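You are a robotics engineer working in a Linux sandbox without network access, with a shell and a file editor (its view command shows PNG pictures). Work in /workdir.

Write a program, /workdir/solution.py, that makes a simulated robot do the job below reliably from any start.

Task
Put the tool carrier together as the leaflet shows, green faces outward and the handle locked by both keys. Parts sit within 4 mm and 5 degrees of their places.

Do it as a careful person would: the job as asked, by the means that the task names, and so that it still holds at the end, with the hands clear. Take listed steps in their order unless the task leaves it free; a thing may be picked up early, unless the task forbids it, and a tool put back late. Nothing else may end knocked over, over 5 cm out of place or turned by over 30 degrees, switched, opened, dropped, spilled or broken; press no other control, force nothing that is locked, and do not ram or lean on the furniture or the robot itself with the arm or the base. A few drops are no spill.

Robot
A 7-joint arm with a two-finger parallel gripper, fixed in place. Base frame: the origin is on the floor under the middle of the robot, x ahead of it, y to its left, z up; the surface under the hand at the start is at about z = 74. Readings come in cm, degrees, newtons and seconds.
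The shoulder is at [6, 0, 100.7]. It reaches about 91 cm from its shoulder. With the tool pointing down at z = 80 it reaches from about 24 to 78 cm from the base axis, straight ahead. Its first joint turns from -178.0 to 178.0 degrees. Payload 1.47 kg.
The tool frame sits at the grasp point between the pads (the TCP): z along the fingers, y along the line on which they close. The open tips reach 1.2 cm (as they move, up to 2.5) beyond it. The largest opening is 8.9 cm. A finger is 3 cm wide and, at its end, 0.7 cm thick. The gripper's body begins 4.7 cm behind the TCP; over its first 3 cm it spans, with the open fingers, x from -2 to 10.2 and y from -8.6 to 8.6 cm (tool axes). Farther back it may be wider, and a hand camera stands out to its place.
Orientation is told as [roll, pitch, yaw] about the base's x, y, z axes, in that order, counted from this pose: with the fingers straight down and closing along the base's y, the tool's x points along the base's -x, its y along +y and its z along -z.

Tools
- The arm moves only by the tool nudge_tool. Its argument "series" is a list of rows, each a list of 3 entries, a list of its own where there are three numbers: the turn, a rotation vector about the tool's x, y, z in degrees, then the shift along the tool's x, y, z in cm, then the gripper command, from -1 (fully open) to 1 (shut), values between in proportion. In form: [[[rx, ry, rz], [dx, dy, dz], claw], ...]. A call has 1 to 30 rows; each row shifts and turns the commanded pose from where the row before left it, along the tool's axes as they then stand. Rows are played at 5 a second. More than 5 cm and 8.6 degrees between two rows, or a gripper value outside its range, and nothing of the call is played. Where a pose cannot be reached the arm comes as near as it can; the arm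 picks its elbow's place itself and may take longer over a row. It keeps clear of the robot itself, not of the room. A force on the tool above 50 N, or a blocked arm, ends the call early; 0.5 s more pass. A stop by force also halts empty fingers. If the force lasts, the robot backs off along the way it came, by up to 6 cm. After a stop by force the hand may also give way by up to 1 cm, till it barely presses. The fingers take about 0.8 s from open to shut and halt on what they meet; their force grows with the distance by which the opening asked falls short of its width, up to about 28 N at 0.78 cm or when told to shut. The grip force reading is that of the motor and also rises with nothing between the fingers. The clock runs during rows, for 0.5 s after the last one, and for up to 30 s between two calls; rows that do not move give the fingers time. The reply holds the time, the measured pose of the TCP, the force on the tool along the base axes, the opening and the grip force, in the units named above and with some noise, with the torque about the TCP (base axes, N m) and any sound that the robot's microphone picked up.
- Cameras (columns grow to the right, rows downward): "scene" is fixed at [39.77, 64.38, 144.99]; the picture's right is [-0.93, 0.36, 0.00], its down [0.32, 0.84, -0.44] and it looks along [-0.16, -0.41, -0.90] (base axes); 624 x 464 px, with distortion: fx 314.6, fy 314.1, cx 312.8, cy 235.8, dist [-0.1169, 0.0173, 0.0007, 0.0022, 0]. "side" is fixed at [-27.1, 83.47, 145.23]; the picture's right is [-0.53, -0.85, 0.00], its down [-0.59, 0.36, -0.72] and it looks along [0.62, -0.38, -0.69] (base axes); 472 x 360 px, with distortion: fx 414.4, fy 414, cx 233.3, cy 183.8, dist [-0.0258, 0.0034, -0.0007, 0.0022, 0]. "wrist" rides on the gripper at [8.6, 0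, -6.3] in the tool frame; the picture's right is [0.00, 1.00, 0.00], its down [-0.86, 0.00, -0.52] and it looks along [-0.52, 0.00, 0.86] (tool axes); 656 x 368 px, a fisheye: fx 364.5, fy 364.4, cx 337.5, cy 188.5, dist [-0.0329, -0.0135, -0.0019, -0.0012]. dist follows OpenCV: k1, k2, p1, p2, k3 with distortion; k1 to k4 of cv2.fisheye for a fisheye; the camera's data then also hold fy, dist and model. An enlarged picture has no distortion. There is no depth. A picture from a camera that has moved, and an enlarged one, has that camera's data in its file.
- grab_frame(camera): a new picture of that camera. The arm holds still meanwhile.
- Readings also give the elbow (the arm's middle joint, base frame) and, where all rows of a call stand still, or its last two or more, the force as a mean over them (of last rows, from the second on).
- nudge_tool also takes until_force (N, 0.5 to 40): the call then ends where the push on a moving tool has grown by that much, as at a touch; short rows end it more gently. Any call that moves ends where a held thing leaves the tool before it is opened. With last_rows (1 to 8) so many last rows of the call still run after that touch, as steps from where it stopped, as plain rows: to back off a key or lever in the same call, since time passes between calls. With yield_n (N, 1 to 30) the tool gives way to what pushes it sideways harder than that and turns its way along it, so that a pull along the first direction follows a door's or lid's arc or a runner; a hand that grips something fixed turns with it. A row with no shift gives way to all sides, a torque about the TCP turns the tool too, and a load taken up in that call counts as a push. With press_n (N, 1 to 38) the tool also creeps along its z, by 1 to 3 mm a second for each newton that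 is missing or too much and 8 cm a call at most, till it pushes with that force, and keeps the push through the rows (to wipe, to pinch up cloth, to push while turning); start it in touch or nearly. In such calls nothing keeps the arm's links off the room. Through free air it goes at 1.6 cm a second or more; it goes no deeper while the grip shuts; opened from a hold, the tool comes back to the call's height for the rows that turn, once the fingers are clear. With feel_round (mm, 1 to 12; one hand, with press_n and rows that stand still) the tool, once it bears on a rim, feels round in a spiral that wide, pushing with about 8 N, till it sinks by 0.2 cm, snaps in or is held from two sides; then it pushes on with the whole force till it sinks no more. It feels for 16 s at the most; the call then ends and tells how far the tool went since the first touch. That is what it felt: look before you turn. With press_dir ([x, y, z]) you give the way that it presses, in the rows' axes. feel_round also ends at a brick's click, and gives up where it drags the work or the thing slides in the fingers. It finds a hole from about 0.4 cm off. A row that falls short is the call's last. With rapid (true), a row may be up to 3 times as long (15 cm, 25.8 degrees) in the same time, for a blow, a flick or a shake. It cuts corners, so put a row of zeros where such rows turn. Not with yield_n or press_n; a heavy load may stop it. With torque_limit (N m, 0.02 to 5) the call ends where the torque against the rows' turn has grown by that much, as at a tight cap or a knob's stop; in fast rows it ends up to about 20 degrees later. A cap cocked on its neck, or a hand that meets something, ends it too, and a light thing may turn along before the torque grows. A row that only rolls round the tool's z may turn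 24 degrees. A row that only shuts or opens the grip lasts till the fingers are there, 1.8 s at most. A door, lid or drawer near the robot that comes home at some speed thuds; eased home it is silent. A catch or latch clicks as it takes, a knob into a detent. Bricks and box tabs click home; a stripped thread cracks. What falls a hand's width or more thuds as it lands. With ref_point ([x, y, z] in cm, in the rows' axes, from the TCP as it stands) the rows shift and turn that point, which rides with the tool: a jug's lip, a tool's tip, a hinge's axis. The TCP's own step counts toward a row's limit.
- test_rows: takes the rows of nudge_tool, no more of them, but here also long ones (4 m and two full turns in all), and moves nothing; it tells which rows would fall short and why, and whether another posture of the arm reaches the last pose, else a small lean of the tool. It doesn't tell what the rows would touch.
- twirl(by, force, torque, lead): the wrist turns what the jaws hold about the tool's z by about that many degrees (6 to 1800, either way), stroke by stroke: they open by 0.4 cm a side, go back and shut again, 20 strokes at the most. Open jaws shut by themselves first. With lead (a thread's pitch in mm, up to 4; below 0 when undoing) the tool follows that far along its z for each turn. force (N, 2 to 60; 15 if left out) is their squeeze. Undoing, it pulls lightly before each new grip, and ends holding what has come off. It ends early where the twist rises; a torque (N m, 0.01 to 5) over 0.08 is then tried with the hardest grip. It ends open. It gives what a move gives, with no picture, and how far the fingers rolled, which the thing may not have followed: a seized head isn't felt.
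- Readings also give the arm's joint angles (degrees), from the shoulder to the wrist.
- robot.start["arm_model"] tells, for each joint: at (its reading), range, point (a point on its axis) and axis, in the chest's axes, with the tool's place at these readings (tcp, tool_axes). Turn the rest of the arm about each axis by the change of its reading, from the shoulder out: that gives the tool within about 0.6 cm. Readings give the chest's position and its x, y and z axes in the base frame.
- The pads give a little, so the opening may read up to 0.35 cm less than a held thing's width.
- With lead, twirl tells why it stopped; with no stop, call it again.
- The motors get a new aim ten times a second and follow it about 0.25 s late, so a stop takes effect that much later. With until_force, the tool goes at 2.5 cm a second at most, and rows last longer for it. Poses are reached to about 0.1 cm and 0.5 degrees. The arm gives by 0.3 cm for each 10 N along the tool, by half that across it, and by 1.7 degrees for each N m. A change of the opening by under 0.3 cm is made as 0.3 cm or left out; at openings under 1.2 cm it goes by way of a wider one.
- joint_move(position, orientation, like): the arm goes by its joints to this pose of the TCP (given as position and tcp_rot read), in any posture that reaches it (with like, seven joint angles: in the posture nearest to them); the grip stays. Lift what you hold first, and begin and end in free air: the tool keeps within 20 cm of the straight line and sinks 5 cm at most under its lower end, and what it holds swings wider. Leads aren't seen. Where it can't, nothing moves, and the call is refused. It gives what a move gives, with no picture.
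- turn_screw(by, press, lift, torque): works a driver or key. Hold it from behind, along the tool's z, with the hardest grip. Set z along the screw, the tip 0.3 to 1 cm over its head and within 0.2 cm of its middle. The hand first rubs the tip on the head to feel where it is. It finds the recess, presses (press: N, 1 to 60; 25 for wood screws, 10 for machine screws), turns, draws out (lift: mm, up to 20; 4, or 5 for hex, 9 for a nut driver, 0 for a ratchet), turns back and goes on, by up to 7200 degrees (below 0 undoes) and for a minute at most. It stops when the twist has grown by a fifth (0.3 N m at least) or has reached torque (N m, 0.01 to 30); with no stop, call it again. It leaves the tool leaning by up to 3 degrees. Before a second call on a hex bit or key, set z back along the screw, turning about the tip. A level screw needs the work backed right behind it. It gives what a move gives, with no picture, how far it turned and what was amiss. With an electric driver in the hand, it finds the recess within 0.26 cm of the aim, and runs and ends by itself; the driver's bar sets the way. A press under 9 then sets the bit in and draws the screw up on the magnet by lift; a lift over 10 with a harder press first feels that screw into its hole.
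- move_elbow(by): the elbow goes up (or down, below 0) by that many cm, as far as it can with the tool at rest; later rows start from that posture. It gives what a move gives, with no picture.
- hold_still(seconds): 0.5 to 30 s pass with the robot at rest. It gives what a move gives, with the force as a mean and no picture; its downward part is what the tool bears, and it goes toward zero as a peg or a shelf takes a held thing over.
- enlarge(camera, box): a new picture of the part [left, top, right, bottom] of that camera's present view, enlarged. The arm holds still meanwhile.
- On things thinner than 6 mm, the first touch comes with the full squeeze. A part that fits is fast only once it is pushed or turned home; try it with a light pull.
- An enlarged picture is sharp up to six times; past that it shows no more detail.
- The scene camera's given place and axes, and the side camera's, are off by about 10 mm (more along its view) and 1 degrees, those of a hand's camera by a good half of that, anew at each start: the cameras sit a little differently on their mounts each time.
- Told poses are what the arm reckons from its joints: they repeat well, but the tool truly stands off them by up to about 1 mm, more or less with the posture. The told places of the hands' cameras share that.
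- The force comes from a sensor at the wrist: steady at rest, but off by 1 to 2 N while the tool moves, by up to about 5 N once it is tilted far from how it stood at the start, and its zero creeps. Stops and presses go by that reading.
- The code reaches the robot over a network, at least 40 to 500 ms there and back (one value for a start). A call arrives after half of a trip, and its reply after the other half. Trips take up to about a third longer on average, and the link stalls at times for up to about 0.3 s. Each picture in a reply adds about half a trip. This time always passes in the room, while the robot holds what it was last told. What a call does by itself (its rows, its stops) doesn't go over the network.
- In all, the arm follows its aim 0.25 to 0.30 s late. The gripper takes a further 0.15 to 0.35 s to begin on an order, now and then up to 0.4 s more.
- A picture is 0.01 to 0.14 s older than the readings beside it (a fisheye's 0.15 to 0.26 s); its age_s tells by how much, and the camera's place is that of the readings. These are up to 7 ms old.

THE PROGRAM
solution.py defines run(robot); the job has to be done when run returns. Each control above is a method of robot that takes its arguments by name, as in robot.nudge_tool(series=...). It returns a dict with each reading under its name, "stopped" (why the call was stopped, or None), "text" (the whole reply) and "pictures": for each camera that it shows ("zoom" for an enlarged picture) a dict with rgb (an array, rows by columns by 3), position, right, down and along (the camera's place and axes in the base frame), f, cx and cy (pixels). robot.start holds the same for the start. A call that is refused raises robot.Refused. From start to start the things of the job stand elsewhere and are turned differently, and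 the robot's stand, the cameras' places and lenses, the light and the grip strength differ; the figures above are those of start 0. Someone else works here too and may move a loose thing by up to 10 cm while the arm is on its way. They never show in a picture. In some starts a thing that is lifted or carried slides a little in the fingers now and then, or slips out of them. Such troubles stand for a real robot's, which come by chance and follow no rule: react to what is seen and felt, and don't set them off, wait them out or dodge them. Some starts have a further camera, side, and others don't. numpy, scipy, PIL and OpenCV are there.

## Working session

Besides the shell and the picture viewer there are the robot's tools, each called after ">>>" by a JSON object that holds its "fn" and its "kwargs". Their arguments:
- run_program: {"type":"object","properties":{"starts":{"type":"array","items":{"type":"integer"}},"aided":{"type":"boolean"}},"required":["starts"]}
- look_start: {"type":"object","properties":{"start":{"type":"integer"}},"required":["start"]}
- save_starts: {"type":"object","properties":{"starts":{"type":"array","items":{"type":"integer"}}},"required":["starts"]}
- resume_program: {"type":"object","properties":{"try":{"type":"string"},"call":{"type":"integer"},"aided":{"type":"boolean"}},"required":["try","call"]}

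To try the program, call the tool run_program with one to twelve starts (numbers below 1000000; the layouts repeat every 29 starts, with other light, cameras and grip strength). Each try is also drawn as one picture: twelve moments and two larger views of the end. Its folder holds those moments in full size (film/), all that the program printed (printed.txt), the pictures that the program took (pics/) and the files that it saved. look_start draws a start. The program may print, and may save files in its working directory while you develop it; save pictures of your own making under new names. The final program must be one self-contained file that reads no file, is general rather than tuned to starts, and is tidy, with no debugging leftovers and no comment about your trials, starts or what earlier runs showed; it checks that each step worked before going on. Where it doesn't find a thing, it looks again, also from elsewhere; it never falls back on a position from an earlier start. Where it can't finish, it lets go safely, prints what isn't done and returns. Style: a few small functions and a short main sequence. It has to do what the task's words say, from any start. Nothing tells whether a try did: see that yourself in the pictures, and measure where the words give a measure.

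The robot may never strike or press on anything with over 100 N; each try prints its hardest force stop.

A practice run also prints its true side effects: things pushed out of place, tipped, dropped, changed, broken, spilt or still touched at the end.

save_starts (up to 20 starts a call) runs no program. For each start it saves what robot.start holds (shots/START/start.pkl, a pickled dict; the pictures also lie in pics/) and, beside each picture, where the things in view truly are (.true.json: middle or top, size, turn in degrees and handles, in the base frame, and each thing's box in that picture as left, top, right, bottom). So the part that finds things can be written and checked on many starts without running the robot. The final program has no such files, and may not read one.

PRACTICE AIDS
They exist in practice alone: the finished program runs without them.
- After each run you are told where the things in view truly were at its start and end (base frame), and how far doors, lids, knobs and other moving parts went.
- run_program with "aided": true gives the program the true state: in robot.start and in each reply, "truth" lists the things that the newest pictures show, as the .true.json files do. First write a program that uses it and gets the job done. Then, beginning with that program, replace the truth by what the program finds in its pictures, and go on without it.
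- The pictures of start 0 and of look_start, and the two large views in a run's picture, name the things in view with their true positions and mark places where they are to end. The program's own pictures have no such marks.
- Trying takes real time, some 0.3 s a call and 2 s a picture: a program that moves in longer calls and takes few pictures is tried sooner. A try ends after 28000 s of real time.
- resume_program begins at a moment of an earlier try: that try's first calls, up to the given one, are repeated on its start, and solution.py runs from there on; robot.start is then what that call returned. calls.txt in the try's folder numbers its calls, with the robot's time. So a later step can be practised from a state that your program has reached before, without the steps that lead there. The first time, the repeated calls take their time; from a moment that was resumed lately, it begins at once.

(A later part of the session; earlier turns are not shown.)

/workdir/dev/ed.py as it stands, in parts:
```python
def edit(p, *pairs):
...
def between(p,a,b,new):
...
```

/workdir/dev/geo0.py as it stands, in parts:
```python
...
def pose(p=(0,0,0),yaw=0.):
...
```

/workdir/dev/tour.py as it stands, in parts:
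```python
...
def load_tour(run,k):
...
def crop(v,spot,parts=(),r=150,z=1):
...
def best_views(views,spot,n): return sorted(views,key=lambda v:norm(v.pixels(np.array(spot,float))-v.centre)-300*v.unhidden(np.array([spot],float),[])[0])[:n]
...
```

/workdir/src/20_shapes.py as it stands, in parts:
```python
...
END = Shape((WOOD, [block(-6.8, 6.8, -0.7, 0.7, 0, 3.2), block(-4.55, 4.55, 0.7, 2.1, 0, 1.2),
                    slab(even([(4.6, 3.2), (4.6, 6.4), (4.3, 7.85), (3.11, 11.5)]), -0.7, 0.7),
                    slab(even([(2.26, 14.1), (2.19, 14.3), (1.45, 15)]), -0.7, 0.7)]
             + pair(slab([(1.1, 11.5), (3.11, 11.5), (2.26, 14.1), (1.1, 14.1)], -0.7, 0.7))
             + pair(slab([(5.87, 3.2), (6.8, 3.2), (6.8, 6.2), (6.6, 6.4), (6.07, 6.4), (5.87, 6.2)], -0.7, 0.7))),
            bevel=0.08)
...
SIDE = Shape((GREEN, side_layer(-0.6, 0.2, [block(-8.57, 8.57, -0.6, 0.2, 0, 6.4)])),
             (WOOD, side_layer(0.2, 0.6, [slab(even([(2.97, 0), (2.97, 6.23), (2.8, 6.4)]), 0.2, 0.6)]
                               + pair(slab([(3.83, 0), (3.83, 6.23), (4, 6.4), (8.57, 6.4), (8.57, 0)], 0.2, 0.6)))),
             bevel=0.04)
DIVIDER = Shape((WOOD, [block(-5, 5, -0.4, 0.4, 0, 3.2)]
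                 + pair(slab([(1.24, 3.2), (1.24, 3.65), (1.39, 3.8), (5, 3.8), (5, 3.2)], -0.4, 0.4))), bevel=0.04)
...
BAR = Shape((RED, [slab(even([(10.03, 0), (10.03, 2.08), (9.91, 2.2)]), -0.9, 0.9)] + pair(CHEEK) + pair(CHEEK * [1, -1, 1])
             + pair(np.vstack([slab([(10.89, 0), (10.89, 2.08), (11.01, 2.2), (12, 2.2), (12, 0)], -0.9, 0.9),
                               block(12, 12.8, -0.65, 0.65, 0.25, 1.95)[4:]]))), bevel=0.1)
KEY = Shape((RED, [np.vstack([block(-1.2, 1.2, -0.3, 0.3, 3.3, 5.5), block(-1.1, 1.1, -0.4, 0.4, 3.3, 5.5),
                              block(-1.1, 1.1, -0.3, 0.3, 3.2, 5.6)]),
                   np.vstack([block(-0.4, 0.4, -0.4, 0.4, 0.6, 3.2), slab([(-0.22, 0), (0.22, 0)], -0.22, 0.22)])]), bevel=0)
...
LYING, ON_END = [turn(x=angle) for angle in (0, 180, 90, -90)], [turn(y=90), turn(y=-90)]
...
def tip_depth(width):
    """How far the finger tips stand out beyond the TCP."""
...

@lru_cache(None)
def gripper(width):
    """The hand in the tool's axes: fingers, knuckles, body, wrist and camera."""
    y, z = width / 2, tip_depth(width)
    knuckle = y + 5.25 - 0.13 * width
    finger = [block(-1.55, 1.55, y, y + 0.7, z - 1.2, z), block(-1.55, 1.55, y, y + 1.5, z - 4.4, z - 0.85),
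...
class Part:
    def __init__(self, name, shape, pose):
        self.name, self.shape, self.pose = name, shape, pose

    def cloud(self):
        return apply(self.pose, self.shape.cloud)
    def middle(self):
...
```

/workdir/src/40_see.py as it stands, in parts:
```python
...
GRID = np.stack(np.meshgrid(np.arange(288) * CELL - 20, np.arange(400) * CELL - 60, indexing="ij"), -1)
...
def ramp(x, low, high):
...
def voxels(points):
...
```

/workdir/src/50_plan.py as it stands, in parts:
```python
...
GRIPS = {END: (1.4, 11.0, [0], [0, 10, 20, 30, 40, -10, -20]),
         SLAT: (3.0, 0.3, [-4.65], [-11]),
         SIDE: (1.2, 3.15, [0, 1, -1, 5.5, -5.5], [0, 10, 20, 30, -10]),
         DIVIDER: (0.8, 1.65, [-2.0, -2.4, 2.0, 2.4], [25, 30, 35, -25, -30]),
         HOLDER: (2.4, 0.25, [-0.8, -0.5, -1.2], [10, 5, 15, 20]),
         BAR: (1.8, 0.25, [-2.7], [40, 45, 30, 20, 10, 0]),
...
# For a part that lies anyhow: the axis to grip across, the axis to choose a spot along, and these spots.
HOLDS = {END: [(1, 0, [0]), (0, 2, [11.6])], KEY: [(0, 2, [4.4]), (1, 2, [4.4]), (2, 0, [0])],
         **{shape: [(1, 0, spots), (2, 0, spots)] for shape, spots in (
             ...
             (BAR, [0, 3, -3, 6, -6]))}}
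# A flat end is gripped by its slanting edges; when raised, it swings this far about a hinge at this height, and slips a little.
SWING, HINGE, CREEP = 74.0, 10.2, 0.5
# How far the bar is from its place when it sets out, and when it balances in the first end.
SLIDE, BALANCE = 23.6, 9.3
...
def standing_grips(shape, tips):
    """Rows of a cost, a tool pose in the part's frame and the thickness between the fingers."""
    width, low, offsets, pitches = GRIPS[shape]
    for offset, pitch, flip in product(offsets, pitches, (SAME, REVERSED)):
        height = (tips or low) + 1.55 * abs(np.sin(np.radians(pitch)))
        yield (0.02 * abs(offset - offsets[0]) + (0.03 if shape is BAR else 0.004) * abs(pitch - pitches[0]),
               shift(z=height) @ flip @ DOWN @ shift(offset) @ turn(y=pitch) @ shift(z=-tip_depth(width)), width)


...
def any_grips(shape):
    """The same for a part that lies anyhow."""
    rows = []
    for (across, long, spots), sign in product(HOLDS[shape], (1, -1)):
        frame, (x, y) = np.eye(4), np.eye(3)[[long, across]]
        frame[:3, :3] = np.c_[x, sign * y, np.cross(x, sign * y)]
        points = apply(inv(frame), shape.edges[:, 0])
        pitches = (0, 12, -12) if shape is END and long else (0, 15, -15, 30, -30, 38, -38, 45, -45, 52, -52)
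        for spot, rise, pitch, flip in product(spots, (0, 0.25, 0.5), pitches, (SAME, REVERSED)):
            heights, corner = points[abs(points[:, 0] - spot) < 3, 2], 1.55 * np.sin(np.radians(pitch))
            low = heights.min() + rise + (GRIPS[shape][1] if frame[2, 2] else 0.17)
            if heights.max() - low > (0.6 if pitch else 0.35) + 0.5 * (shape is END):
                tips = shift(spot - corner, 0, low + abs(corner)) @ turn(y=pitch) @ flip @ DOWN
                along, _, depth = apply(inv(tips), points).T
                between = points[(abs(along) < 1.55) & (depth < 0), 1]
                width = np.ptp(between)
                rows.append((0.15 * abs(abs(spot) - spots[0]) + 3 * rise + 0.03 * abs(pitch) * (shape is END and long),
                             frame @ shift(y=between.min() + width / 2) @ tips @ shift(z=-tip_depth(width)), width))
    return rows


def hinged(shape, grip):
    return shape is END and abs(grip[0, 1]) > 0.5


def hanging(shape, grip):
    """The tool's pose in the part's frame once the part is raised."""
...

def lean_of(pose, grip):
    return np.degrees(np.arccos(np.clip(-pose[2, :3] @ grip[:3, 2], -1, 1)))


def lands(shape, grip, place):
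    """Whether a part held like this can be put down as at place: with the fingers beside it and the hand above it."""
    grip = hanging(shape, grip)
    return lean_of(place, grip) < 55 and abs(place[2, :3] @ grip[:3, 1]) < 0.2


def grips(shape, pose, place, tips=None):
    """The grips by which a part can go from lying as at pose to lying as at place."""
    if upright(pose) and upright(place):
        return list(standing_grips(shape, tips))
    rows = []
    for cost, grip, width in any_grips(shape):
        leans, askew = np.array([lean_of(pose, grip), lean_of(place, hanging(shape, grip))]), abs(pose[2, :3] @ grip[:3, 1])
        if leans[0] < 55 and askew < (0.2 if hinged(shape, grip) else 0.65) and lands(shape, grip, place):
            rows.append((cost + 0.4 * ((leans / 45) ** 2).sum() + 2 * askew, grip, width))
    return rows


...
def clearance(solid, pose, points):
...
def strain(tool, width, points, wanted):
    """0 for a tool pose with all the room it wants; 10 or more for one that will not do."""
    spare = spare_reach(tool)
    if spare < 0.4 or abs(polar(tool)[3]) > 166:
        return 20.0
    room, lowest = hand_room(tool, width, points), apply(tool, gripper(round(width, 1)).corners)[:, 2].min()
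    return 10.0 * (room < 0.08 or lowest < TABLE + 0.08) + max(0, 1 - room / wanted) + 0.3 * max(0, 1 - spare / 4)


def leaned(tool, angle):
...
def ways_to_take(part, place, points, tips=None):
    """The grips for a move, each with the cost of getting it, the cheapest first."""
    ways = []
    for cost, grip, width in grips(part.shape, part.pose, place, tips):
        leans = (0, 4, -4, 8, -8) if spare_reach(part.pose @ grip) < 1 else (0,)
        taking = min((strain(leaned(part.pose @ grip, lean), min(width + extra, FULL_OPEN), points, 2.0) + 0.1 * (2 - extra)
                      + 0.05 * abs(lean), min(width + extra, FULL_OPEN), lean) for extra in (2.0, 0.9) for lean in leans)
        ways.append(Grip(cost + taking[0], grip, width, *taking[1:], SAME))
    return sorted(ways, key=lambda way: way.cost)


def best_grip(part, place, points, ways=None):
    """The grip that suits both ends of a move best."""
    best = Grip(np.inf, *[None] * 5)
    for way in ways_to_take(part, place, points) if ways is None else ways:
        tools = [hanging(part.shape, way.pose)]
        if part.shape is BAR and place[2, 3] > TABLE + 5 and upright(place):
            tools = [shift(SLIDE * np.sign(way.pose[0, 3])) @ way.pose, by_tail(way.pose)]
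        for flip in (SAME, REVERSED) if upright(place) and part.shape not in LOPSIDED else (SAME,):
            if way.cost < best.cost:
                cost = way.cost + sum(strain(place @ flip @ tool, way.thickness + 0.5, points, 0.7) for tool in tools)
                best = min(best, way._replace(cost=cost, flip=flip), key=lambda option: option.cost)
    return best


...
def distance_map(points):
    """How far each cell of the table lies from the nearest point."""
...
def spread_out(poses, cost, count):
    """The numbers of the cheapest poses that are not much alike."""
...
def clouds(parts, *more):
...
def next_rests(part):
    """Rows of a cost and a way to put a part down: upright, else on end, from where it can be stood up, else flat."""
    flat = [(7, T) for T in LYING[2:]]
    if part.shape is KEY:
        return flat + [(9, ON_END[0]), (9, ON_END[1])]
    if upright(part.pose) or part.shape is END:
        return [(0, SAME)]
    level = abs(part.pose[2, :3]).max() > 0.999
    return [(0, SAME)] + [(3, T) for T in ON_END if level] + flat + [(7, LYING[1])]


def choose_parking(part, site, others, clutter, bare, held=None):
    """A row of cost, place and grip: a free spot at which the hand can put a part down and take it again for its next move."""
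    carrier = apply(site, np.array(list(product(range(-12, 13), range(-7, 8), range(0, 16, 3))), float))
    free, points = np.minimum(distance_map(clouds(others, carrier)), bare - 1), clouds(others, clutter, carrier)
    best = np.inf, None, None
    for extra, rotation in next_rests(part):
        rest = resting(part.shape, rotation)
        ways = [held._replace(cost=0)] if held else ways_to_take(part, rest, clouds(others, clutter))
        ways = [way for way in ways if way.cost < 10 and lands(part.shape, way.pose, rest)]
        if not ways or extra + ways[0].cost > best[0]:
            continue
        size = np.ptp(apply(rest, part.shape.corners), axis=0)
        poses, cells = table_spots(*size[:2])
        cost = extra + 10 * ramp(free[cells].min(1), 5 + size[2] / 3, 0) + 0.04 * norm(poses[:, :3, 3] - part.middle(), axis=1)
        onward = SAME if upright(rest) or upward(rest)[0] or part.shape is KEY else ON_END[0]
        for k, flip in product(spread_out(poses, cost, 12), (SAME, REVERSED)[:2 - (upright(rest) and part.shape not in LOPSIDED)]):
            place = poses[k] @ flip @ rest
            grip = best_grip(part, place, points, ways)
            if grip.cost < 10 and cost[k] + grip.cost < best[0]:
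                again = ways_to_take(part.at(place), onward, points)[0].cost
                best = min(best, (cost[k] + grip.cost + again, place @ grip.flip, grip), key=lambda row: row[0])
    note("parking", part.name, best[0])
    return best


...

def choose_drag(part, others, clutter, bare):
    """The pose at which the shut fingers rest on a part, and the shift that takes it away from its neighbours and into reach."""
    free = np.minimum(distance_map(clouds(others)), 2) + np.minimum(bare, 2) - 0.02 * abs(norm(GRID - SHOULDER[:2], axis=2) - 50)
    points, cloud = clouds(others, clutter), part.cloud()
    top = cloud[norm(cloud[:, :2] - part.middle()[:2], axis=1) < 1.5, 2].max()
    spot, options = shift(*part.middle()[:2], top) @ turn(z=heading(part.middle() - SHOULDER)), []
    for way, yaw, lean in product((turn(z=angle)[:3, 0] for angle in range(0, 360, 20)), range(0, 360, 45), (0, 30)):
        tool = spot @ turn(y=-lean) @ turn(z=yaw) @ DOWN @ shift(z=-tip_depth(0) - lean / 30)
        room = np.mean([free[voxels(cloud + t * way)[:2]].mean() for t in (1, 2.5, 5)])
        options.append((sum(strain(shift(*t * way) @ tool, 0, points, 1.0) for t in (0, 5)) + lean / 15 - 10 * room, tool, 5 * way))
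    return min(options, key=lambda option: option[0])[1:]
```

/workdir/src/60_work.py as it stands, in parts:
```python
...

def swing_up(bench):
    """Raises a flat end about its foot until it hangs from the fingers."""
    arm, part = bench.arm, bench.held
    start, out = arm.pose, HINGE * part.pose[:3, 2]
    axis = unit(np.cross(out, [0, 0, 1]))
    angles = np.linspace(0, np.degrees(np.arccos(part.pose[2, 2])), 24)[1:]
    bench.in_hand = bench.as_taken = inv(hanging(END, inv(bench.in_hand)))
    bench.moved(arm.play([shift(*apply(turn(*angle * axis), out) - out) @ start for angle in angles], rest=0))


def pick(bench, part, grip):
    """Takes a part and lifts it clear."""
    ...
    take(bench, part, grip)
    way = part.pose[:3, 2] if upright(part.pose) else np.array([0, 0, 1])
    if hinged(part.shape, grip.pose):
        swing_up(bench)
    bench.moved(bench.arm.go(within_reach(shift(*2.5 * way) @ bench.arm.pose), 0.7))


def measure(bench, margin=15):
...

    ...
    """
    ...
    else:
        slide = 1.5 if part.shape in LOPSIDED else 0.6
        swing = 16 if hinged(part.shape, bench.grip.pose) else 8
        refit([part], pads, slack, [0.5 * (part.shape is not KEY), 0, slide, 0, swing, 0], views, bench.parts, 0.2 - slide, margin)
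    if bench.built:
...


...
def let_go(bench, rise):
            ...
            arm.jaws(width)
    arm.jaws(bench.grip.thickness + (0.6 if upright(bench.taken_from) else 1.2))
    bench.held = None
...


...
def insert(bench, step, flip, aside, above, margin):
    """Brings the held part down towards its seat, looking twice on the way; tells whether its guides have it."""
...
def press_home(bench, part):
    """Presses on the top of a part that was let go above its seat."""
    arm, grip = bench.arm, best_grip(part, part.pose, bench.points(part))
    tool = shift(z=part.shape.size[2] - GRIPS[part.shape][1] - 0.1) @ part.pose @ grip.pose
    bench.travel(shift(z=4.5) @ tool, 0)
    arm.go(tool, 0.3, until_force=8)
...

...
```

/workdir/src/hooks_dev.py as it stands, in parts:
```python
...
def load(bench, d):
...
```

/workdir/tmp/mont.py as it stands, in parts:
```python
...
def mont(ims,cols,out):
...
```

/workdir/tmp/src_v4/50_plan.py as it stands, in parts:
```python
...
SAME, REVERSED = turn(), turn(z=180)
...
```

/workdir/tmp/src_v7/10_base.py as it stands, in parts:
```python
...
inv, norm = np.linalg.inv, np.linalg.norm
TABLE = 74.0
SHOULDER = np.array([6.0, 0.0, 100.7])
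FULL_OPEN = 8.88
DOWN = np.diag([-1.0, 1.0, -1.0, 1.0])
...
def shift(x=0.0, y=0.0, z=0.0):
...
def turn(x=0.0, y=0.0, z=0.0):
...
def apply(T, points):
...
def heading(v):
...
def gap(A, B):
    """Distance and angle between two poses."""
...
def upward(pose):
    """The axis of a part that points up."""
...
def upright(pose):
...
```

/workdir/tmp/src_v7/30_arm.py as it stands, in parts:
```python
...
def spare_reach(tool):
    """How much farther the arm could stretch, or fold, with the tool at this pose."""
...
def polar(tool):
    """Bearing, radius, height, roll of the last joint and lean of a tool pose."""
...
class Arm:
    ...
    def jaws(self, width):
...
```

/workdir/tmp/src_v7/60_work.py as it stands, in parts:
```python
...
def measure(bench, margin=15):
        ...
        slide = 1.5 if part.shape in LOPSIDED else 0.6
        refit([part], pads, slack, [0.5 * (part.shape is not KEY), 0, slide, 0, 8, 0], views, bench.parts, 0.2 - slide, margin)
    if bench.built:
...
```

```bash
cd /workdir; cat dev/ld.py dev/ed.py dev/exp.sh dev/t_plan.py dev/slips.py; cat tmp/e_wedge.py; python3 - <<'E'
import pickle
s=pickle.load(open([f for f in __import__('glob').glob('/workdir/shots/*/start.pkl')][0],'rb'))
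for j in s['arm_model']['joints'] if 'joints' in s['arm_model'] else s['arm_model'].items(): print(j)
E
```

```text
import sys,pickle; sys.path.insert(0,'/workdir')
from solution import *
import solution as S
class Dummy: pass
def bench_from(path):
    d=pickle.load(open(path,'rb'))
    b=Bench.__new__(Bench); b.arm=Dummy(); b.arm.robot=Dummy(); S.load(b,d); b.arm.pose=d['tool']; b.arm.opening=d['width']
    if b.clutter is None: b.clutter=np.zeros((0,3))
    return b,d
def unpack(p,mount):
    T=p['told']; rgb=cv2.imdecode(p['jpg'],1)
    return View(dict(rgb=rgb,f=p['f'],cx=p['c'][0],cy=p['c'][1],position=T[:3,3],right=T[:3,0],down=T[:3,1],along=T[:3,2]),p['opening'],mount)
np.set_printoptions(precision=2,suppress=True,linewidth=150)
def edit(p, *pairs):
    p='/workdir/src/'+p; s=open(p).read()
    for a,b in pairs:
        assert s.count(a)>=1, (p,a)
        s=s.replace(a,b)
    open(p,'w').write(s)
def between(p,a,b,new):
    p='/workdir/src/'+p; s=open(p).read(); i=s.index(a); j=s.index(b,i) if b else len(s); open(p,'w').write(s[:i]+new+s[j:])
#!/bin/bash
# exp.sh file : solution = sources + dev hooks + experiment(bench)
cd /workdir/src; (cat [0-9]*.py; echo "RESUME = None; UNTIL = 99; MAX_TROUBLES = 9; DROPS = (); DROP_SHARE = 0.7"; cat hooks_dev.py; cat <<'X'

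def true_of(bench, part):
    t = min((t for t in bench.arm.robot.truth if part.name.split()[-1] in t['name']), key=lambda t: norm(part.middle() - t['centre']))
    return np.array(t['centre']), t['tilt'], t['yaw'], t['foot_top_z']
def begin(bench, path):
    load(bench, pickle.load(open('/workdir/runs/' + path, 'rb'))); bench.arm.robot.calls = 0
    if bench.site is None: bench.site = shift(z=TABLE)
def assemble(bench): experiment(bench)
X
cat $1) > /workdir/solution.py; python3 -m py_compile /workdir/solution.py
from tour import *
for a in sys.argv[1:]:
    s,k=map(int,a.split(',')); run='043_start%d'%s
    st=pickle.load(open(f'../runs/{run}/state0.pkl','rb'))
    parts=[Part(n,SHAPES[x],T) for n,x,T in pickle.load(open(f'../runs/{run}/found{k}.pkl','rb'))]
    mov=[p for p in parts if p.shape is not STAND]; site=st['site']
    for p in mov:
        if p.pose[2,2]>0.999: continue
        t0=time.time(); oth=[q for q in parts if q is not p]
        on=lying_on(p,mov); direct=''
        if p.shape is KEY or upright(p.pose):
            place=site@dict(STEPS)[p.name]; direct='direct %.1f'%best_grip(p,place,clouds(oth,st['clutter'])).cost
        c,place,g=choose_parking(p,site,oth,st['clutter'],st['bare'])
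        out='park %.1f to %s lean %.0f,%.0f at %s w %.1f/%.1f'%(c,upward(place),lean_of(p.pose,g.pose),lean_of(place,hanging(p.shape,g.pose)),(g.pose@shift(z=tip_depth(g.thickness)))[:3,3].round(1),g.thickness,g.opening) if g else 'BLOCKED '+str([q.name for q in blocking(p,mov,clouds([q for q in parts if q.shape is STAND],st['clutter']))])
        print(a,p.name,p.pose[2,:3].round(2),'on',[q.name for q in on],direct,out,'%.0fs'%(time.time()-t0),flush=True)
import pickle,glob,numpy as np,re,os
for f in sorted(glob.glob('../runs/0[234]*/calls.pkl')):
    L=pickle.load(open(f,'rb')); log=open(f.replace('calls.pkl','log.txt')).read()
    if 'resume' in log[:3000] or 'DEVDROP' in log: tag='(res)'
    else: tag=''
    n=len(re.findall('  grip ',log)); out=[]
    t0=None
    for i,(k,a,r) in enumerate(L):
        if k!='nudge_tool': continue
        shut=a['series'][0][2]>0.99
        if shut and t0 is None and r['opening']>0.4: t0=r['time']; p0=np.array(r['position']); i0=i
        if t0 is not None and shut and r['opening']<0.3:
            out.append('%d: dt %.1f..%.1f calls %d dz %.1f dxy %.1f'%(i+1,last-t0,r['time']-t0,i-i0,r['position'][2]-p0[2],np.linalg.norm((np.array(r['position'])-p0)[:2]))); t0=None
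        if not shut: t0=None
        last=r['time']
    print(f[8:20],tag,'grips',n,re.findall(r'the (\w[\w ]*) slipped',log),out)
def experiment(bench):
    begin(bench, '040_start21/state0.pkl')
    d = pickle.load(open('/workdir/runs/040_start21/snap011.pkl', 'rb'))
    cl, ba = bench.clutter, bench.bare
    load(bench, d); bench.clutter, bench.bare = cl, ba; arm = bench.arm; arm.width = FULL_OPEN
    part = [p for p in bench.parts if p.shape is END and not upright(p.pose)][0]
    for pitch, spot, fall in ((0, 11.6, 1), (0, 11.6, 1), (-20, 11.6, -1), (-20, 11.6, -1), (0, 11.6, 0)):
        TURNING_SPOT[END] = spot
        opts = list(turning_grips(END, upward(part.pose), np.eye(3)[2], (pitch,)))
        c, g, w = min(opts, key=lambda o: strain(part.pose @ o[1], FULL_OPEN, bench.points(part), 2))
        grip = Grip(0, g, w, FULL_OPEN, 0, SAME)
        note('VARIANT', pitch, spot, w, upward(part.pose), strain(part.pose @ g, FULL_OPEN, bench.points(part), 2))
        take(bench, part, grip)
        note('  true', *true_of(bench, part))
        start = arm.pose
        for h in (8, 10, 12.5):
            bench.moved(arm.go(shift(z=h) @ start, 0.7, rest=2)); note('  true', h, arm.opening, *true_of(bench, part))
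        arm.go(shift(z=8.5) @ start, 0.2, until_force=2.5); note('  down', arm.pose[2, 3] - start[2, 3], arm.opening, arm.force, *true_of(bench, part))
        bench.view(); snapshot(bench, 'x')
        arm.jaws(FULL_OPEN); bench.held = None; arm.go(shift(z=8) @ arm.pose, 1); note('  true', *true_of(bench, part))
        c, tilt, yaw, _ = true_of(bench, part)
        if tilt > 5 or not fall: break
        u = part.pose[:3, 0]
        up = shift(*c) @ turn(z=heading(u)) @ shift(*-END.middle)
        arm.jaws(0)
        t = up @ shift(0, -3 * fall, 15.5) @ (SAME if (up @ DOWN)[:3, 0] @ arm.pose[:3, 0] > 0 else REVERSED) @ DOWN
        arm.go(shift(z=5) @ t, 1.5); arm.go(t, 1.5); arm.go(shift(*6.5 * fall * up[:3, 1]) @ t, 0.5); arm.go(shift(z=5) @ arm.pose, 1.5, rest=4)
        c, tilt, yaw, _ = true_of(bench, part); note('  knocked', c, tilt)
        rest = resting(END, FALLEN[END][fall > 0])
        part.pose = shift(*c[:2], TABLE) @ turn(z=heading(u)) @ rest
        v = [bench.view_of(c, 0, 20, 30)]; snap([part], shift(*part.middle()), [1.5, 1.5, 0, 0, 0, 10], v, bench.parts)
        flush()
('at', [53.78, -22.05, 0.33, 125.49, 0.1, 76.58, -125.96])
('range', [[-175.0, 175.0], [-116.0, 118.0], [-175.0, 175.0], [-3.0, 181.0], [-175.0, 175.0], [-95.0, 178.0], [-175.0, 175.0]])
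('point', [[6.0, 0.0, 0.0], [6.0, 0.0, 0.0], [-0.5, -8.87, 27.16], [2.35, -4.93, 29.13], [22.95, 23.51, 28.7], [22.95, 23.51, 28.7], [27.41, 29.66, 19.0]])
('axis', [[0.0, 0.0, 1.0], [-0.8067, 0.5909, 0.0], [-0.2219, -0.3029, 0.9268], [-0.8099, 0.5865, -0.0022], [0.5709, 0.7874, -0.2325], [-0.8097, 0.5869, -0.0005], [0.0002, -0.0005, -1.0]])
('slides', [False, False, False, False, False, False, False])
('tcp', [27.41, 29.65, 4.02])
('tool_axes', [[-1.0, -0.0005, -0.0002], [-0.0005, 1.0, -0.0005], [0.0002, -0.0005, -1.0]])
```

```bash
cd /workdir; ls runs/045_start18 | head -80 | tr '\n' ' '; ls runs/045_start18/film; python3 - <<'E'
import pickle
for t in pickle.load(open('/workdir/runs/045_start18/truth1.pkl','rb')): print(t['name'],t['centre'],t.get('size'))
E
cat dev/t_stock.py dev/tour.py; grep -n -E "== state T|^tour" runs/045_start{5,18,20}/log.txt | cut -c1-90 | head -100
```

```text
calls.pkl calls.txt close10.pkl close11.pkl close12.pkl close13.pkl close14.pkl close15.pkl close16.pkl close2.pkl close3.pkl close4.pkl close5.pkl close6.pkl close7.pkl close8.pkl close9.pkl film film.png log.txt pics printed.txt snap001.pkl snap002.pkl snap003.pkl snap004.pkl snap005.pkl snap006.pkl snap007.pkl snap008.pkl snap009.pkl snap010.pkl snap011.pkl snap012.pkl snap013.pkl snap014.pkl snap015.pkl snap016.pkl snap017.pkl snap018.pkl snap019.pkl snap020.pkl snap021.pkl snap022.pkl snap023.pkl snap024.pkl snap025.pkl snap026.pkl snap027.pkl snap028.pkl snap029.pkl snap030.pkl snap031.pkl snap032.pkl snap033.pkl snap034.pkl snap035.pkl snap036.pkl snap037.pkl snap038.pkl snap039.pkl snap040.pkl snap041.pkl snap042.pkl snap043.pkl snap044.pkl snap045.pkl snap046.pkl snap047.pkl snap048.pkl snap049.pkl snap050.pkl snap051.pkl snap052.pkl snap053.pkl snap054.pkl snap055.pkl snap056.pkl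 snap057.pkl snap058.pkl 00_0s.png
01_56s.png
02_157s.png
03_264s.png
04_419s.png
05_806s.png
06_996s.png
07_1372s.png
08_1695s.png
09_2097s.png
10_2869s.png
11_3037s.png
carrier end [37.3, 50.4, 81.5] [2.8, 13.6, 15.0]
carrier end [70.4, 29.7, 81.5] [2.8, 13.6, 15.0]
floor slat [54.7, 42.1, 74.7] [17.1, 3.0, 1.4]
floor slat [57.7, 25.3, 74.7] [17.1, 3.0, 1.4]
floor slat [55.9, 10.1, 74.7] [17.1, 3.0, 1.4]
carrier side [21.6, 51.6, 77.2] [22.8, 1.2, 6.4]
carrier divider [25.6, 38.2, 76.4] [0.8, 10.0, 3.8]
handle key [29.2, 30.2, 77.3] [0.8, 2.4, 5.6]
carrier side [21.5, 60.2, 77.2] [22.8, 1.2, 6.4]
carrier divider [30.0, 40.2, 76.4] [0.8, 10.0, 3.8]
handle key [33.6, 32.1, 77.3] [0.8, 2.4, 5.6]
bit holder [41.6, 26.9, 74.8] [10.0, 2.4, 1.6]
handle bar [15.2, 63.0, 75.1] [25.6, 1.8, 2.2]
walnut rail [68.0, 5.1, 74.9] [18.1, 4.3, 1.8]
walnut rail [73.7, -0.6, 74.9] [18.1, 4.3, 1.8]
walnut rail [79.4, -6.2, 74.9] [18.1, 4.3, 1.8]
from tour import *
from t_conf import err
import resource
def mem(): return resource.getrusage(0).ru_maxrss//1024
run,k=sys.argv[1],int(sys.argv[2]); t0=time.time()
d,views,former,tr=load_tour(run,k); c=pickle.load(open(f'../runs/{run}/close{k}.pkl','rb'))
close=tuple(unpack(v,d['mount']) for v in c["views"][:12]); print('views',len(close),mem())
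parts=[p for p in former if confirmed(p,views,former)]; find_standing(views,parts); print('standing',mem(),time.time()-t0)
lost=[Part(n,[s for s in KIT if NAMES[s]==n][0],T) for n,T in c['lost']]; n=len(parts); S.LOG.clear()
find_fallen(views+close,parts,lost,c['ever_bare']); print('fallen',mem(),time.time()-t0,S.LOG)
for p in parts[n:]: print(p.name,p.middle().round(1),p.pose[2,:3].round(2),tr and err(p,tr))
mont([draw(v,parts) for v in close[:6]],3,'../tmp/m.png')
from common import *
from snap import unpack, mkparts
def load_tour(run,k):
    d=pickle.load(open(f'/workdir/runs/{run}/tour{k}.pkl','rb'))
    views=tuple(unpack(v,d['mount']) for v in d['views'])
    tp=f'/workdir/runs/{run}/truth{k}.pkl'
    return d,views,mkparts(d),(pickle.load(open(tp,'rb')) if os.path.exists(tp) else None)
def crop(v,spot,parts=(),r=150,z=1):
    im=draw(v,parts,z) if parts else cv2.resize(v.rgb[:,:,::-1],None,fx=z,fy=z)
    c=(v.pixels(np.array(spot,float))*z).astype(int); im=cv2.copyMakeBorder(im,r,r,r,r,0)
    c=np.clip(c,0,[im.shape[1]-2*r,im.shape[0]-2*r]); return im[c[1]:c[1]+2*r,c[0]:c[0]+2*r].copy()
def best_views(views,spot,n): return sorted(views,key=lambda v:norm(v.pixels(np.array(spot,float))-v.centre)-300*v.unhidden(np.array([spot],float),[])[0])[:n]
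if __name__=='__main__':
    ims=[]
    for a in sys.argv[1:]:
        s,k,x,y=a.split(','); d,views,parts,tr=load_tour('043_start'+s,int(k)); spot=[float(x),float(y),75.5]
        ims+=[crop(v,spot) for v in best_views(views,spot,5)]
    mont(ims,5,'../tmp/m.png')
runs/045_start5/log.txt:6:tour 1 call 39
runs/045_start5/log.txt:39:== state T1 call 50 time 106.20 cpu 14
runs/045_start5/log.txt:45:tour 2 call 89
runs/045_start5/log.txt:81:== state T2 call 124 time 298.30 cpu 106
runs/045_start5/log.txt:87:tour 3 call 163
runs/045_start5/log.txt:120:== state T3 call 197 time 490.50 cpu 146
runs/045_start5/log.txt:125:tour 4 call 235
runs/045_start5/log.txt:156:== state T4 call 256 time 628.10 cpu 169
runs/045_start5/log.txt:161:tour 5 call 294
runs/045_start5/log.txt:192:== state T5 call 315 time 771.60 cpu 194
runs/045_start5/log.txt:199:tour 6 call 355
runs/045_start5/log.txt:231:== state T6 call 376 time 918.20 cpu 219
runs/045_start5/log.txt:237:tour 7 call 415
runs/045_start5/log.txt:270:== state T7 call 436 time 1062.70 cpu 245
runs/045_start5/log.txt:277:tour 8 call 476
runs/045_start5/log.txt:311:== state T8 call 498 time 1210.60 cpu 271
runs/045_start5/log.txt:320:tour 9 call 540
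runs/045_start5/log.txt:352:== state T9 call 574 time 1399.50 cpu 305
runs/045_start5/log.txt:358:tour 10 call 613
runs/045_start5/log.txt:390:== state T10 call 647 time 1586.50 cpu 342
runs/045_start5/log.txt:395:tour 11 call 685
runs/045_start5/log.txt:427:== state T11 call 719 time 1775.00 cpu 380
runs/045_start5/log.txt:434:tour 12 call 759
runs/045_start5/log.txt:467:== state T12 call 794 time 1968.00 cpu 419
runs/045_start5/log.txt:474:tour 13 call 834
runs/045_start5/log.txt:507:== state T13 call 869 time 2159.50 cpu 455
runs/045_start5/log.txt:512:tour 14 call 907
runs/045_start5/log.txt:543:== state T14 call 941 time 2343.00 cpu 490
runs/045_start5/log.txt:549:tour 15 call 980
runs/045_start5/log.txt:582:== state T15 call 1015 time 2527.10 cpu 524
runs/045_start5/log.txt:589:tour 16 call 1055
runs/045_start5/log.txt:623:== state T16 call 1092 time 2723.50 cpu 560
runs/045_start18/log.txt:5:tour 1 call 38
runs/045_start18/log.txt:35:== state T1 call 49 time 109.60 cpu 16
runs/045_start18/log.txt:42:tour 2 call 89
runs/045_start18/log.txt:106:== state T2 call 131 time 279.50 cpu 25
runs/045_start18/log.txt:114:tour 3 call 172
runs/045_start18/log.txt:325:== state T3 call 337 time 729.60 cpu 57
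runs/045_start18/log.txt:332:tour 4 call 377
runs/045_start18/log.txt:419:== state T4 call 431 time 950.80 cpu 68
runs/045_start18/log.txt:425:tour 5 call 470
runs/045_start18/log.txt:493:== state T5 call 509 time 1120.50 cpu 81
runs/045_start18/log.txt:499:tour 6 call 548
runs/045_start18/log.txt:529:== state T6 call 558 time 1232.80 cpu 89
runs/045_start18/log.txt:536:tour 7 call 598
runs/045_start18/log.txt:570:== state T7 call 637 time 1438.20 cpu 127
runs/045_start18/log.txt:576:tour 8 call 676
runs/045_start18/log.txt:610:== state T8 call 702 time 1616.20 cpu 156
runs/045_start18/log.txt:616:tour 9 call 741
runs/045_start18/log.txt:650:== state T9 call 765 time 1791.70 cpu 186
runs/045_start18/log.txt:657:tour 10 call 805
runs/045_start18/log.txt:694:== state T10 call 829 time 1977.70 cpu 245
runs/045_start18/log.txt:701:tour 11 call 870
runs/045_start18/log.txt:740:== state T11 call 896 time 2168.30 cpu 310
runs/045_start18/log.txt:749:tour 12 call 939
runs/045_start18/log.txt:787:== state T12 call 965 time 2353.30 cpu 341
runs/045_start18/log.txt:794:tour 13 call 1006
runs/045_start18/log.txt:832:== state T13 call 1032 time 2531.70 cpu 368
runs/045_start18/log.txt:839:tour 14 call 1073
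runs/045_start18/log.txt:875:== state T14 call 1098 time 2708.50 cpu 413
runs/045_start18/log.txt:882:tour 15 call 1138
runs/045_start18/log.txt:917:== state T15 call 1163 time 2869.10 cpu 439
runs/045_start18/log.txt:924:tour 16 call 1203
runs/045_start18/log.txt:959:== state T16 call 1229 time 3036.60 cpu 466
runs/045_start20/log.txt:5:tour 1 call 38
runs/045_start20/log.txt:34:== state T1 call 50 time 113.50 cpu 15
runs/045_start20/log.txt:40:tour 2 call 89
runs/045_start20/log.txt:89:== state T2 call 117 time 261.70 cpu 24
runs/045_start20/log.txt:94:tour 3 call 155
runs/045_start20/log.txt:291:== state T3 call 300 time 683.60 cpu 40
runs/045_start20/log.txt:296:tour 4 call 338
runs/045_start20/log.txt:424:== state T4 call 418 time 964.90 cpu 53
runs/045_start20/log.txt:431:tour 5 call 458
runs/045_start20/log.txt:464:== state T5 call 482 time 1133.80 cpu 80
runs/045_start20/log.txt:470:tour 6 call 521
runs/045_start20/log.txt:502:== state T6 call 543 time 1298.10 cpu 104
runs/045_start20/log.txt:508:tour 7 call 582
runs/045_start20/log.txt:540:== state T7 call 605 time 1468.90 cpu 133
runs/045_start20/log.txt:547:tour 8 call 645
runs/045_start20/log.txt:580:== state T8 call 668 time 1646.10 cpu 165
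runs/045_start20/log.txt:586:tour 9 call 707
runs/045_start20/log.txt:618:== state T9 call 729 time 1822.80 cpu 198
runs/045_start20/log.txt:624:tour 10 call 768
runs/045_start20/log.txt:656:== state T10 call 790 time 1995.60 cpu 228
runs/045_start20/log.txt:667:tour 11 call 834
runs/045_start20/log.txt:732:== state T11 call 877 time 2212.90 cpu 260
runs/045_start20/log.txt:739:tour 12 call 917
runs/045_start20/log.txt:771:== state T12 call 940 time 2386.80 cpu 290
runs/045_start20/log.txt:778:tour 13 call 980
runs/045_start20/log.txt:811:== state T13 call 1003 time 2560.70 cpu 320
runs/045_start20/log.txt:818:tour 14 call 1043
runs/045_start20/log.txt:850:== state T14 call 1066 time 2733.60 cpu 350
runs/045_start20/log.txt:858:tour 15 call 1107
runs/045_start20/log.txt:891:== state T15 call 1130 time 2907.80 cpu 379
runs/045_start20/log.txt:897:tour 16 call 1169
runs/045_start20/log.txt:929:== state T16 call 1191 time 3077.70 cpu 408
```

```bash
cd /workdir/dev; cat > t_x.py <<'E'
from tour import *
d,views,parts,tr=load_tour('045_start18',6)
print([(p.name,p.middle().round(1)) for p in parts])
spot=[61.8,45.8,75.9]
ims=[crop(v,spot,parts,130,1) for v in best_views(views,spot,4)]
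d,views,parts,tr=load_tour('045_start9',14)
spot=[59,50.5,75.9]
ims+=[crop(v,spot,parts,130,1) for v in best_views(views,spot,4)]
mont(ims,4,'../tmp/m.png')
E
python3 t_x.py
```

```text
[('end', array([56.4, 28.8, 81.5])), ('stand', array([28.8, 37. , 75. ])), ('divider', array([25.6, 38.2, 76.4])), ('key', array([29.2, 30.1, 77.3])), ('key', array([33.6, 32.1, 77.3])), ('slat', array([59.4, 20.4, 75.9])), ('slat', array([56.6, 20.4, 75.9])), ('handle bar', array([15.3, 63. , 75.1])), ('bit holder', array([41.6, 26.8, 74.8])), ('slat', array([53.4, 20.2, 75.9])), ('end', array([56.9, 11.6, 81.5])), ('side', array([51.4, 20. , 77.2])), ('side', array([61.9, 20.4, 77.2]))]
```

View /workdir/tmp/m.png

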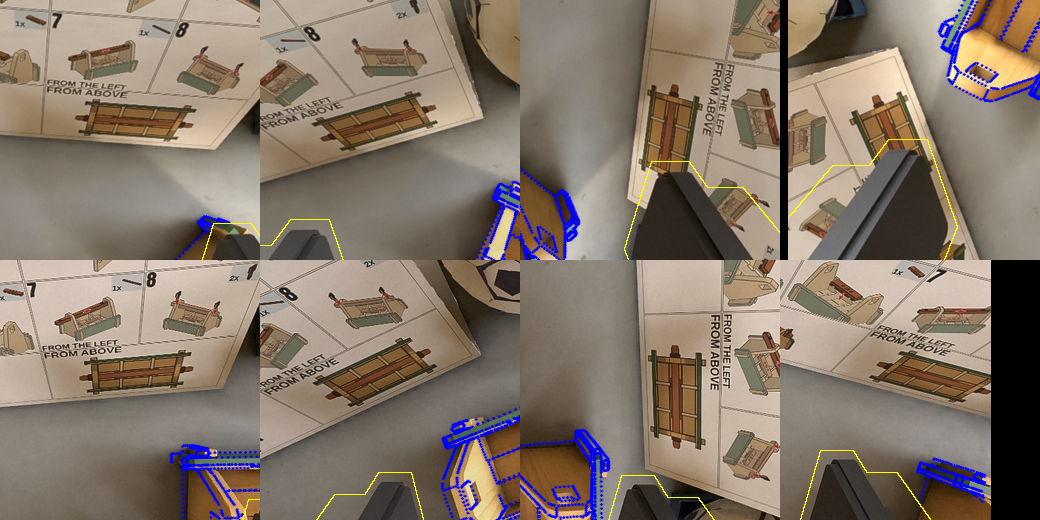

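```bash
cd /workdir; cp -r src tmp/src_v8; cat > tmp/ed1.py <<'E'
import sys; sys.path.insert(0,'/workdir/dev')
from ed import *
edit('50_plan.py',
('''HOLDS = {END: [(1, 0, [0]), (0, 2, [11.6])], KEY''','''HOLDS = {END: [(1, 0, [0])], KEY'''),
('''# A flat end is gripped by its slanting edges; when raised, it swings this far about a hinge at this height, and slips a little.
SWING, HINGE, CREEP = 74.0, 10.2, 0.5
''','''# How much higher a standing part may be gripped where something lies next to it.
RAISED = {SIDE: [0, 1.4], DIVIDER: [0, 0.9]}
PRONG = 0.93
'''),
('''    for offset, pitch, flip in product(offsets, pitches, (SAME, REVERSED)):
        height = (tips or low) + 1.55 * abs(np.sin(np.radians(pitch)))
        yield (0.02 * abs(offset - offsets[0]) + (0.03 if shape is BAR else 0.004) * abs(pitch - pitches[0]),
''','''    for rise, offset, pitch, flip in product(RAISED.get(shape, [0]), offsets, pitches, (SAME, REVERSED)):
        height = (tips or low + rise) + 1.55 * abs(np.sin(np.radians(pitch)))
        yield (3 * rise + 0.02 * abs(offset - offsets[0]) + (0.03 if shape is BAR else 0.004) * abs(pitch - pitches[0]),
'''),
('''@lru_cache(None)
def any_grips(shape):
    """The same for a part that lies anyhow."""
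    rows = []
''','''def prong_grips():
    """A flat end is too wide for the jaws; it is taken by a prong, with one finger in the notch beside that."""
    for x, face, pitch, flip in product((-6.335, 6.335), (SAME, REVERSED), (20, 12), (SAME, REVERSED)):
        corner = face @ shift(x, -0.1, 6.6) @ turn(x=-90) @ turn(z=-90) @ turn(y=pitch)
        yield 0, corner @ shift(-1.55) @ flip @ DOWN @ shift(z=-tip_depth(PRONG)), PRONG


@lru_cache(None)
def any_grips(shape):
    """The same for a part that lies anyhow."""
    rows = list(prong_grips()) if shape is END else []
'''),
('''        pitches = (0, 12, -12) if shape is END and long else (0, 15, -15, 30, -30, 38, -38, 45, -45, 52, -52)
''','''        pitches = (0, 15, -15, 30, -30, 38, -38, 45, -45, 52, -52)
'''),
('''(0.6 if pitch else 0.35) + 0.5 * (shape is END):''','''(0.6 if pitch else 0.35):'''),
(''' + 3 * rise + 0.03 * abs(pitch) * (shape is END and long),
''',''' + 3 * rise,
'''),
('''    grip = hanging(shape, grip)
    return lean_of(place, grip) < 55 and''','''    return lean_of(place, grip) < (80 if shape is END else 55) and'''),
('''lean_of(place, hanging(shape, grip))]), abs(pose[2, :3] @ grip[:3, 1])
        if leans[0] < 55 and askew < (0.2 if hinged(shape, grip) else 0.65) and''','''lean_of(place, grip)]), abs(pose[2, :3] @ grip[:3, 1])
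        if leans[0] < 55 and askew < 0.65 and'''),
('''    spare = spare_reach(tool)
    if spare < 0.4 or abs(polar(tool)[3]) > 166:''','''    spare, (roll, _, outward) = spare_reach(tool), polar(tool)[3:]
    if spare < 0.4 or abs(roll) > 166 or outward < -56:'''),
('''        taking = min((strain(leaned(part.pose @ grip, lean), min(width + extra, FULL_OPEN), points, 2.0) + 0.1 * (2 - extra)
                      + 0.05 * abs(lean), min(width + extra, FULL_OPEN), lean) for extra in (2.0, 0.9) for lean in leans)
''','''        openings = [min(width + extra, FULL_OPEN) for extra in ((0.57,) if width == PRONG else (2.0, 0.9))]
        taking = min((strain(leaned(part.pose @ grip, lean), opening, points, 2.0) + 0.1 * (openings[0] - opening)
                      + 0.05 * abs(lean), opening, lean) for opening in openings for lean in leans)
        cost += 3 * sum(np.dot(gap(part.pose @ grip, tool), [1, 0.05]) < 1.2 for tool in part.failed_grips)
'''),
('''tools = [hanging(part.shape, way.pose)]''','''tools = [way.pose]'''),
('''    if upright(part.pose) or part.shape is END:
        return [(0, SAME)]
''','''    if upright(part.pose) or part.shape is END:
        return [(0, SAME)] + flat * (not upright(part.pose))
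'''),
('''        onward = SAME if upright(rest) or upward(rest)[0] or part.shape is KEY else ON_END[0]
        for k, flip in product(spread_out(poses, cost, 12),''','''        onward = SAME if upright(rest) or upward(rest)[0] or part.shape in (KEY, END) else ON_END[0]
        for k, flip in product(spread_out(poses, cost, 30 if part.shape is END else 12),'''),
)
between('50_plan.py','def hinged(','def lean_of(','')
between('50_plan.py','def choose_drag(',None,'''def push_paths(part):
    """Rows of a cost, the pose of the shut fingers behind a part, and the way that they push it."""
    for angle, yaw, lean in product(range(0, 360, 15), range(0, 360, 90), (0, 30)):
        frame = shift(*part.middle()[:2], TABLE) @ turn(z=angle)
        depth, width = (0.75, 1.55) if yaw % 180 else (1.55, 0.75)
        ahead = apply(inv(frame), part.cloud())
        ahead = ahead[abs(ahead[:, 1]) < width]
        rear = ahead[:, 0].min()
        top = ahead[ahead[:, 0] < rear + 0.8, 2].max()
        outward = turn(z=heading(part.middle() - SHOULDER))
        tool = outward @ turn(y=-lean) @ inv(outward) @ turn(z=angle + yaw) @ DOWN @ shift(z=-tip_depth(0))
        sink = apply(tool, gripper(0).pieces[0])[:, 2].min()
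        for height in {0.2, max(0.2, top - 0.55)} if top > 0.6 else ():
            yield lean / 15 + 0.2 * height, shift(*apply(frame, np.array([rear - depth - 1.0, 0, height - sink]))) @ tool, frame[:3, 0]


def choose_push(part, movable, fixed, bare):
    """The pose from which the shut fingers push a part, and the shift that takes it from its neighbours and into reach."""
    points, cloud = clouds(movable, fixed), part.cloud()
    free = np.minimum(distance_map(points), 4) + 2 * np.minimum(bare, 3) - 0.15 * ramp(abs(norm(GRID - SHOULDER[:2], axis=2) - 50), 12, 40) * 28
    touch, options = min(0, clearance(part.shape, part.pose, fixed)), []
    for cost, tool, way in push_paths(part):
        cost += strain(tool, 0, np.vstack([points, cloud]), 1.0)
        for length in range(1, 10):
            cost += strain(shift(*(length + 1) * way) @ tool, 0, points, 1.0) / (1 if length % 3 == 0 else 1)
            if cost >= 10 or clearance(part.shape, shift(*length * way) @ part.pose, fixed) < touch - 0.25:
                break
            cells = voxels(cloud + length * way)[:2]
            options.append((cost / length + 0.1 * length - 2 * free[cells].mean() - 2 * min(bare[cells].min(), 2), tool, (length + 1) * way))
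    return min(options, key=lambda option: option[0], default=[None] * 3)[1:]
''')
edit('20_shapes.py',
('''        self.name, self.shape, self.pose = name, shape, pose
''','''        self.name, self.shape, self.pose = name, shape, pose
        self.failed_grips = []
'''))
edit('60_work.py',
('''    if hinged(part.shape, grip.pose):
        swing_up(bench)
''',''),
('''        swing = 16 if hinged(part.shape, bench.grip.pose) else 8
''',''),
('0, slide, 0, swing, 0]','0, slide, 0, 8, 0]'),
('''    arm.jaws(bench.grip.thickness + (0.6 if upright(bench.taken_from) else 1.2))''','''    arm.jaws(min(bench.grip.opening, bench.grip.thickness + (0.6 if upright(bench.taken_from) else 1.2)))'''),
('''    arm, grip = bench.arm, best_grip(part, part.pose, bench.points(part))
    tool = shift(z=part.shape.size[2] - GRIPS[part.shape][1] - 0.1) @ part.pose @ grip.pose
''','''    arm = bench.arm
    tool = part.pose @ ways_to_take(part, part.pose, bench.points(part), part.shape.size[2] - 0.1)[0].pose
'''),
)
between('60_work.py','def swing_up(','def pick(','')
E
python3 tmp/ed1.py; grep -n "press_home" -A8 src/60_work.py | head -30
```

```text
518:def press_home(bench, part):
519-    """Presses on the top of a part that was let go above its seat."""
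520-    arm = bench.arm
521-    tool = part.pose @ ways_to_take(part, part.pose, bench.points(part), part.shape.size[2] - 0.1)[0].pose
522-    bench.travel(shift(z=4.5) @ tool, 0)
523-    arm.go(tool, 0.3, until_force=8)
524-    bench.moved(arm.go(shift(z=4.5) @ tool, 1.0))
525-
526-
--
547:        press_home(bench, part)
548-
549-
550-# Offsets of the bar's tip, sideways and upwards, that are tried in turn where it catches.
551-TIP_OFFSETS = ((0, 0), (0, 0.15), (0, -0.15), (0, 0.3), (0, -0.3))
552-# How far the bar is from its place when it enters the first hole, and the second.
553-MOUTHS = 22.0, 3.4
554-
555-
```

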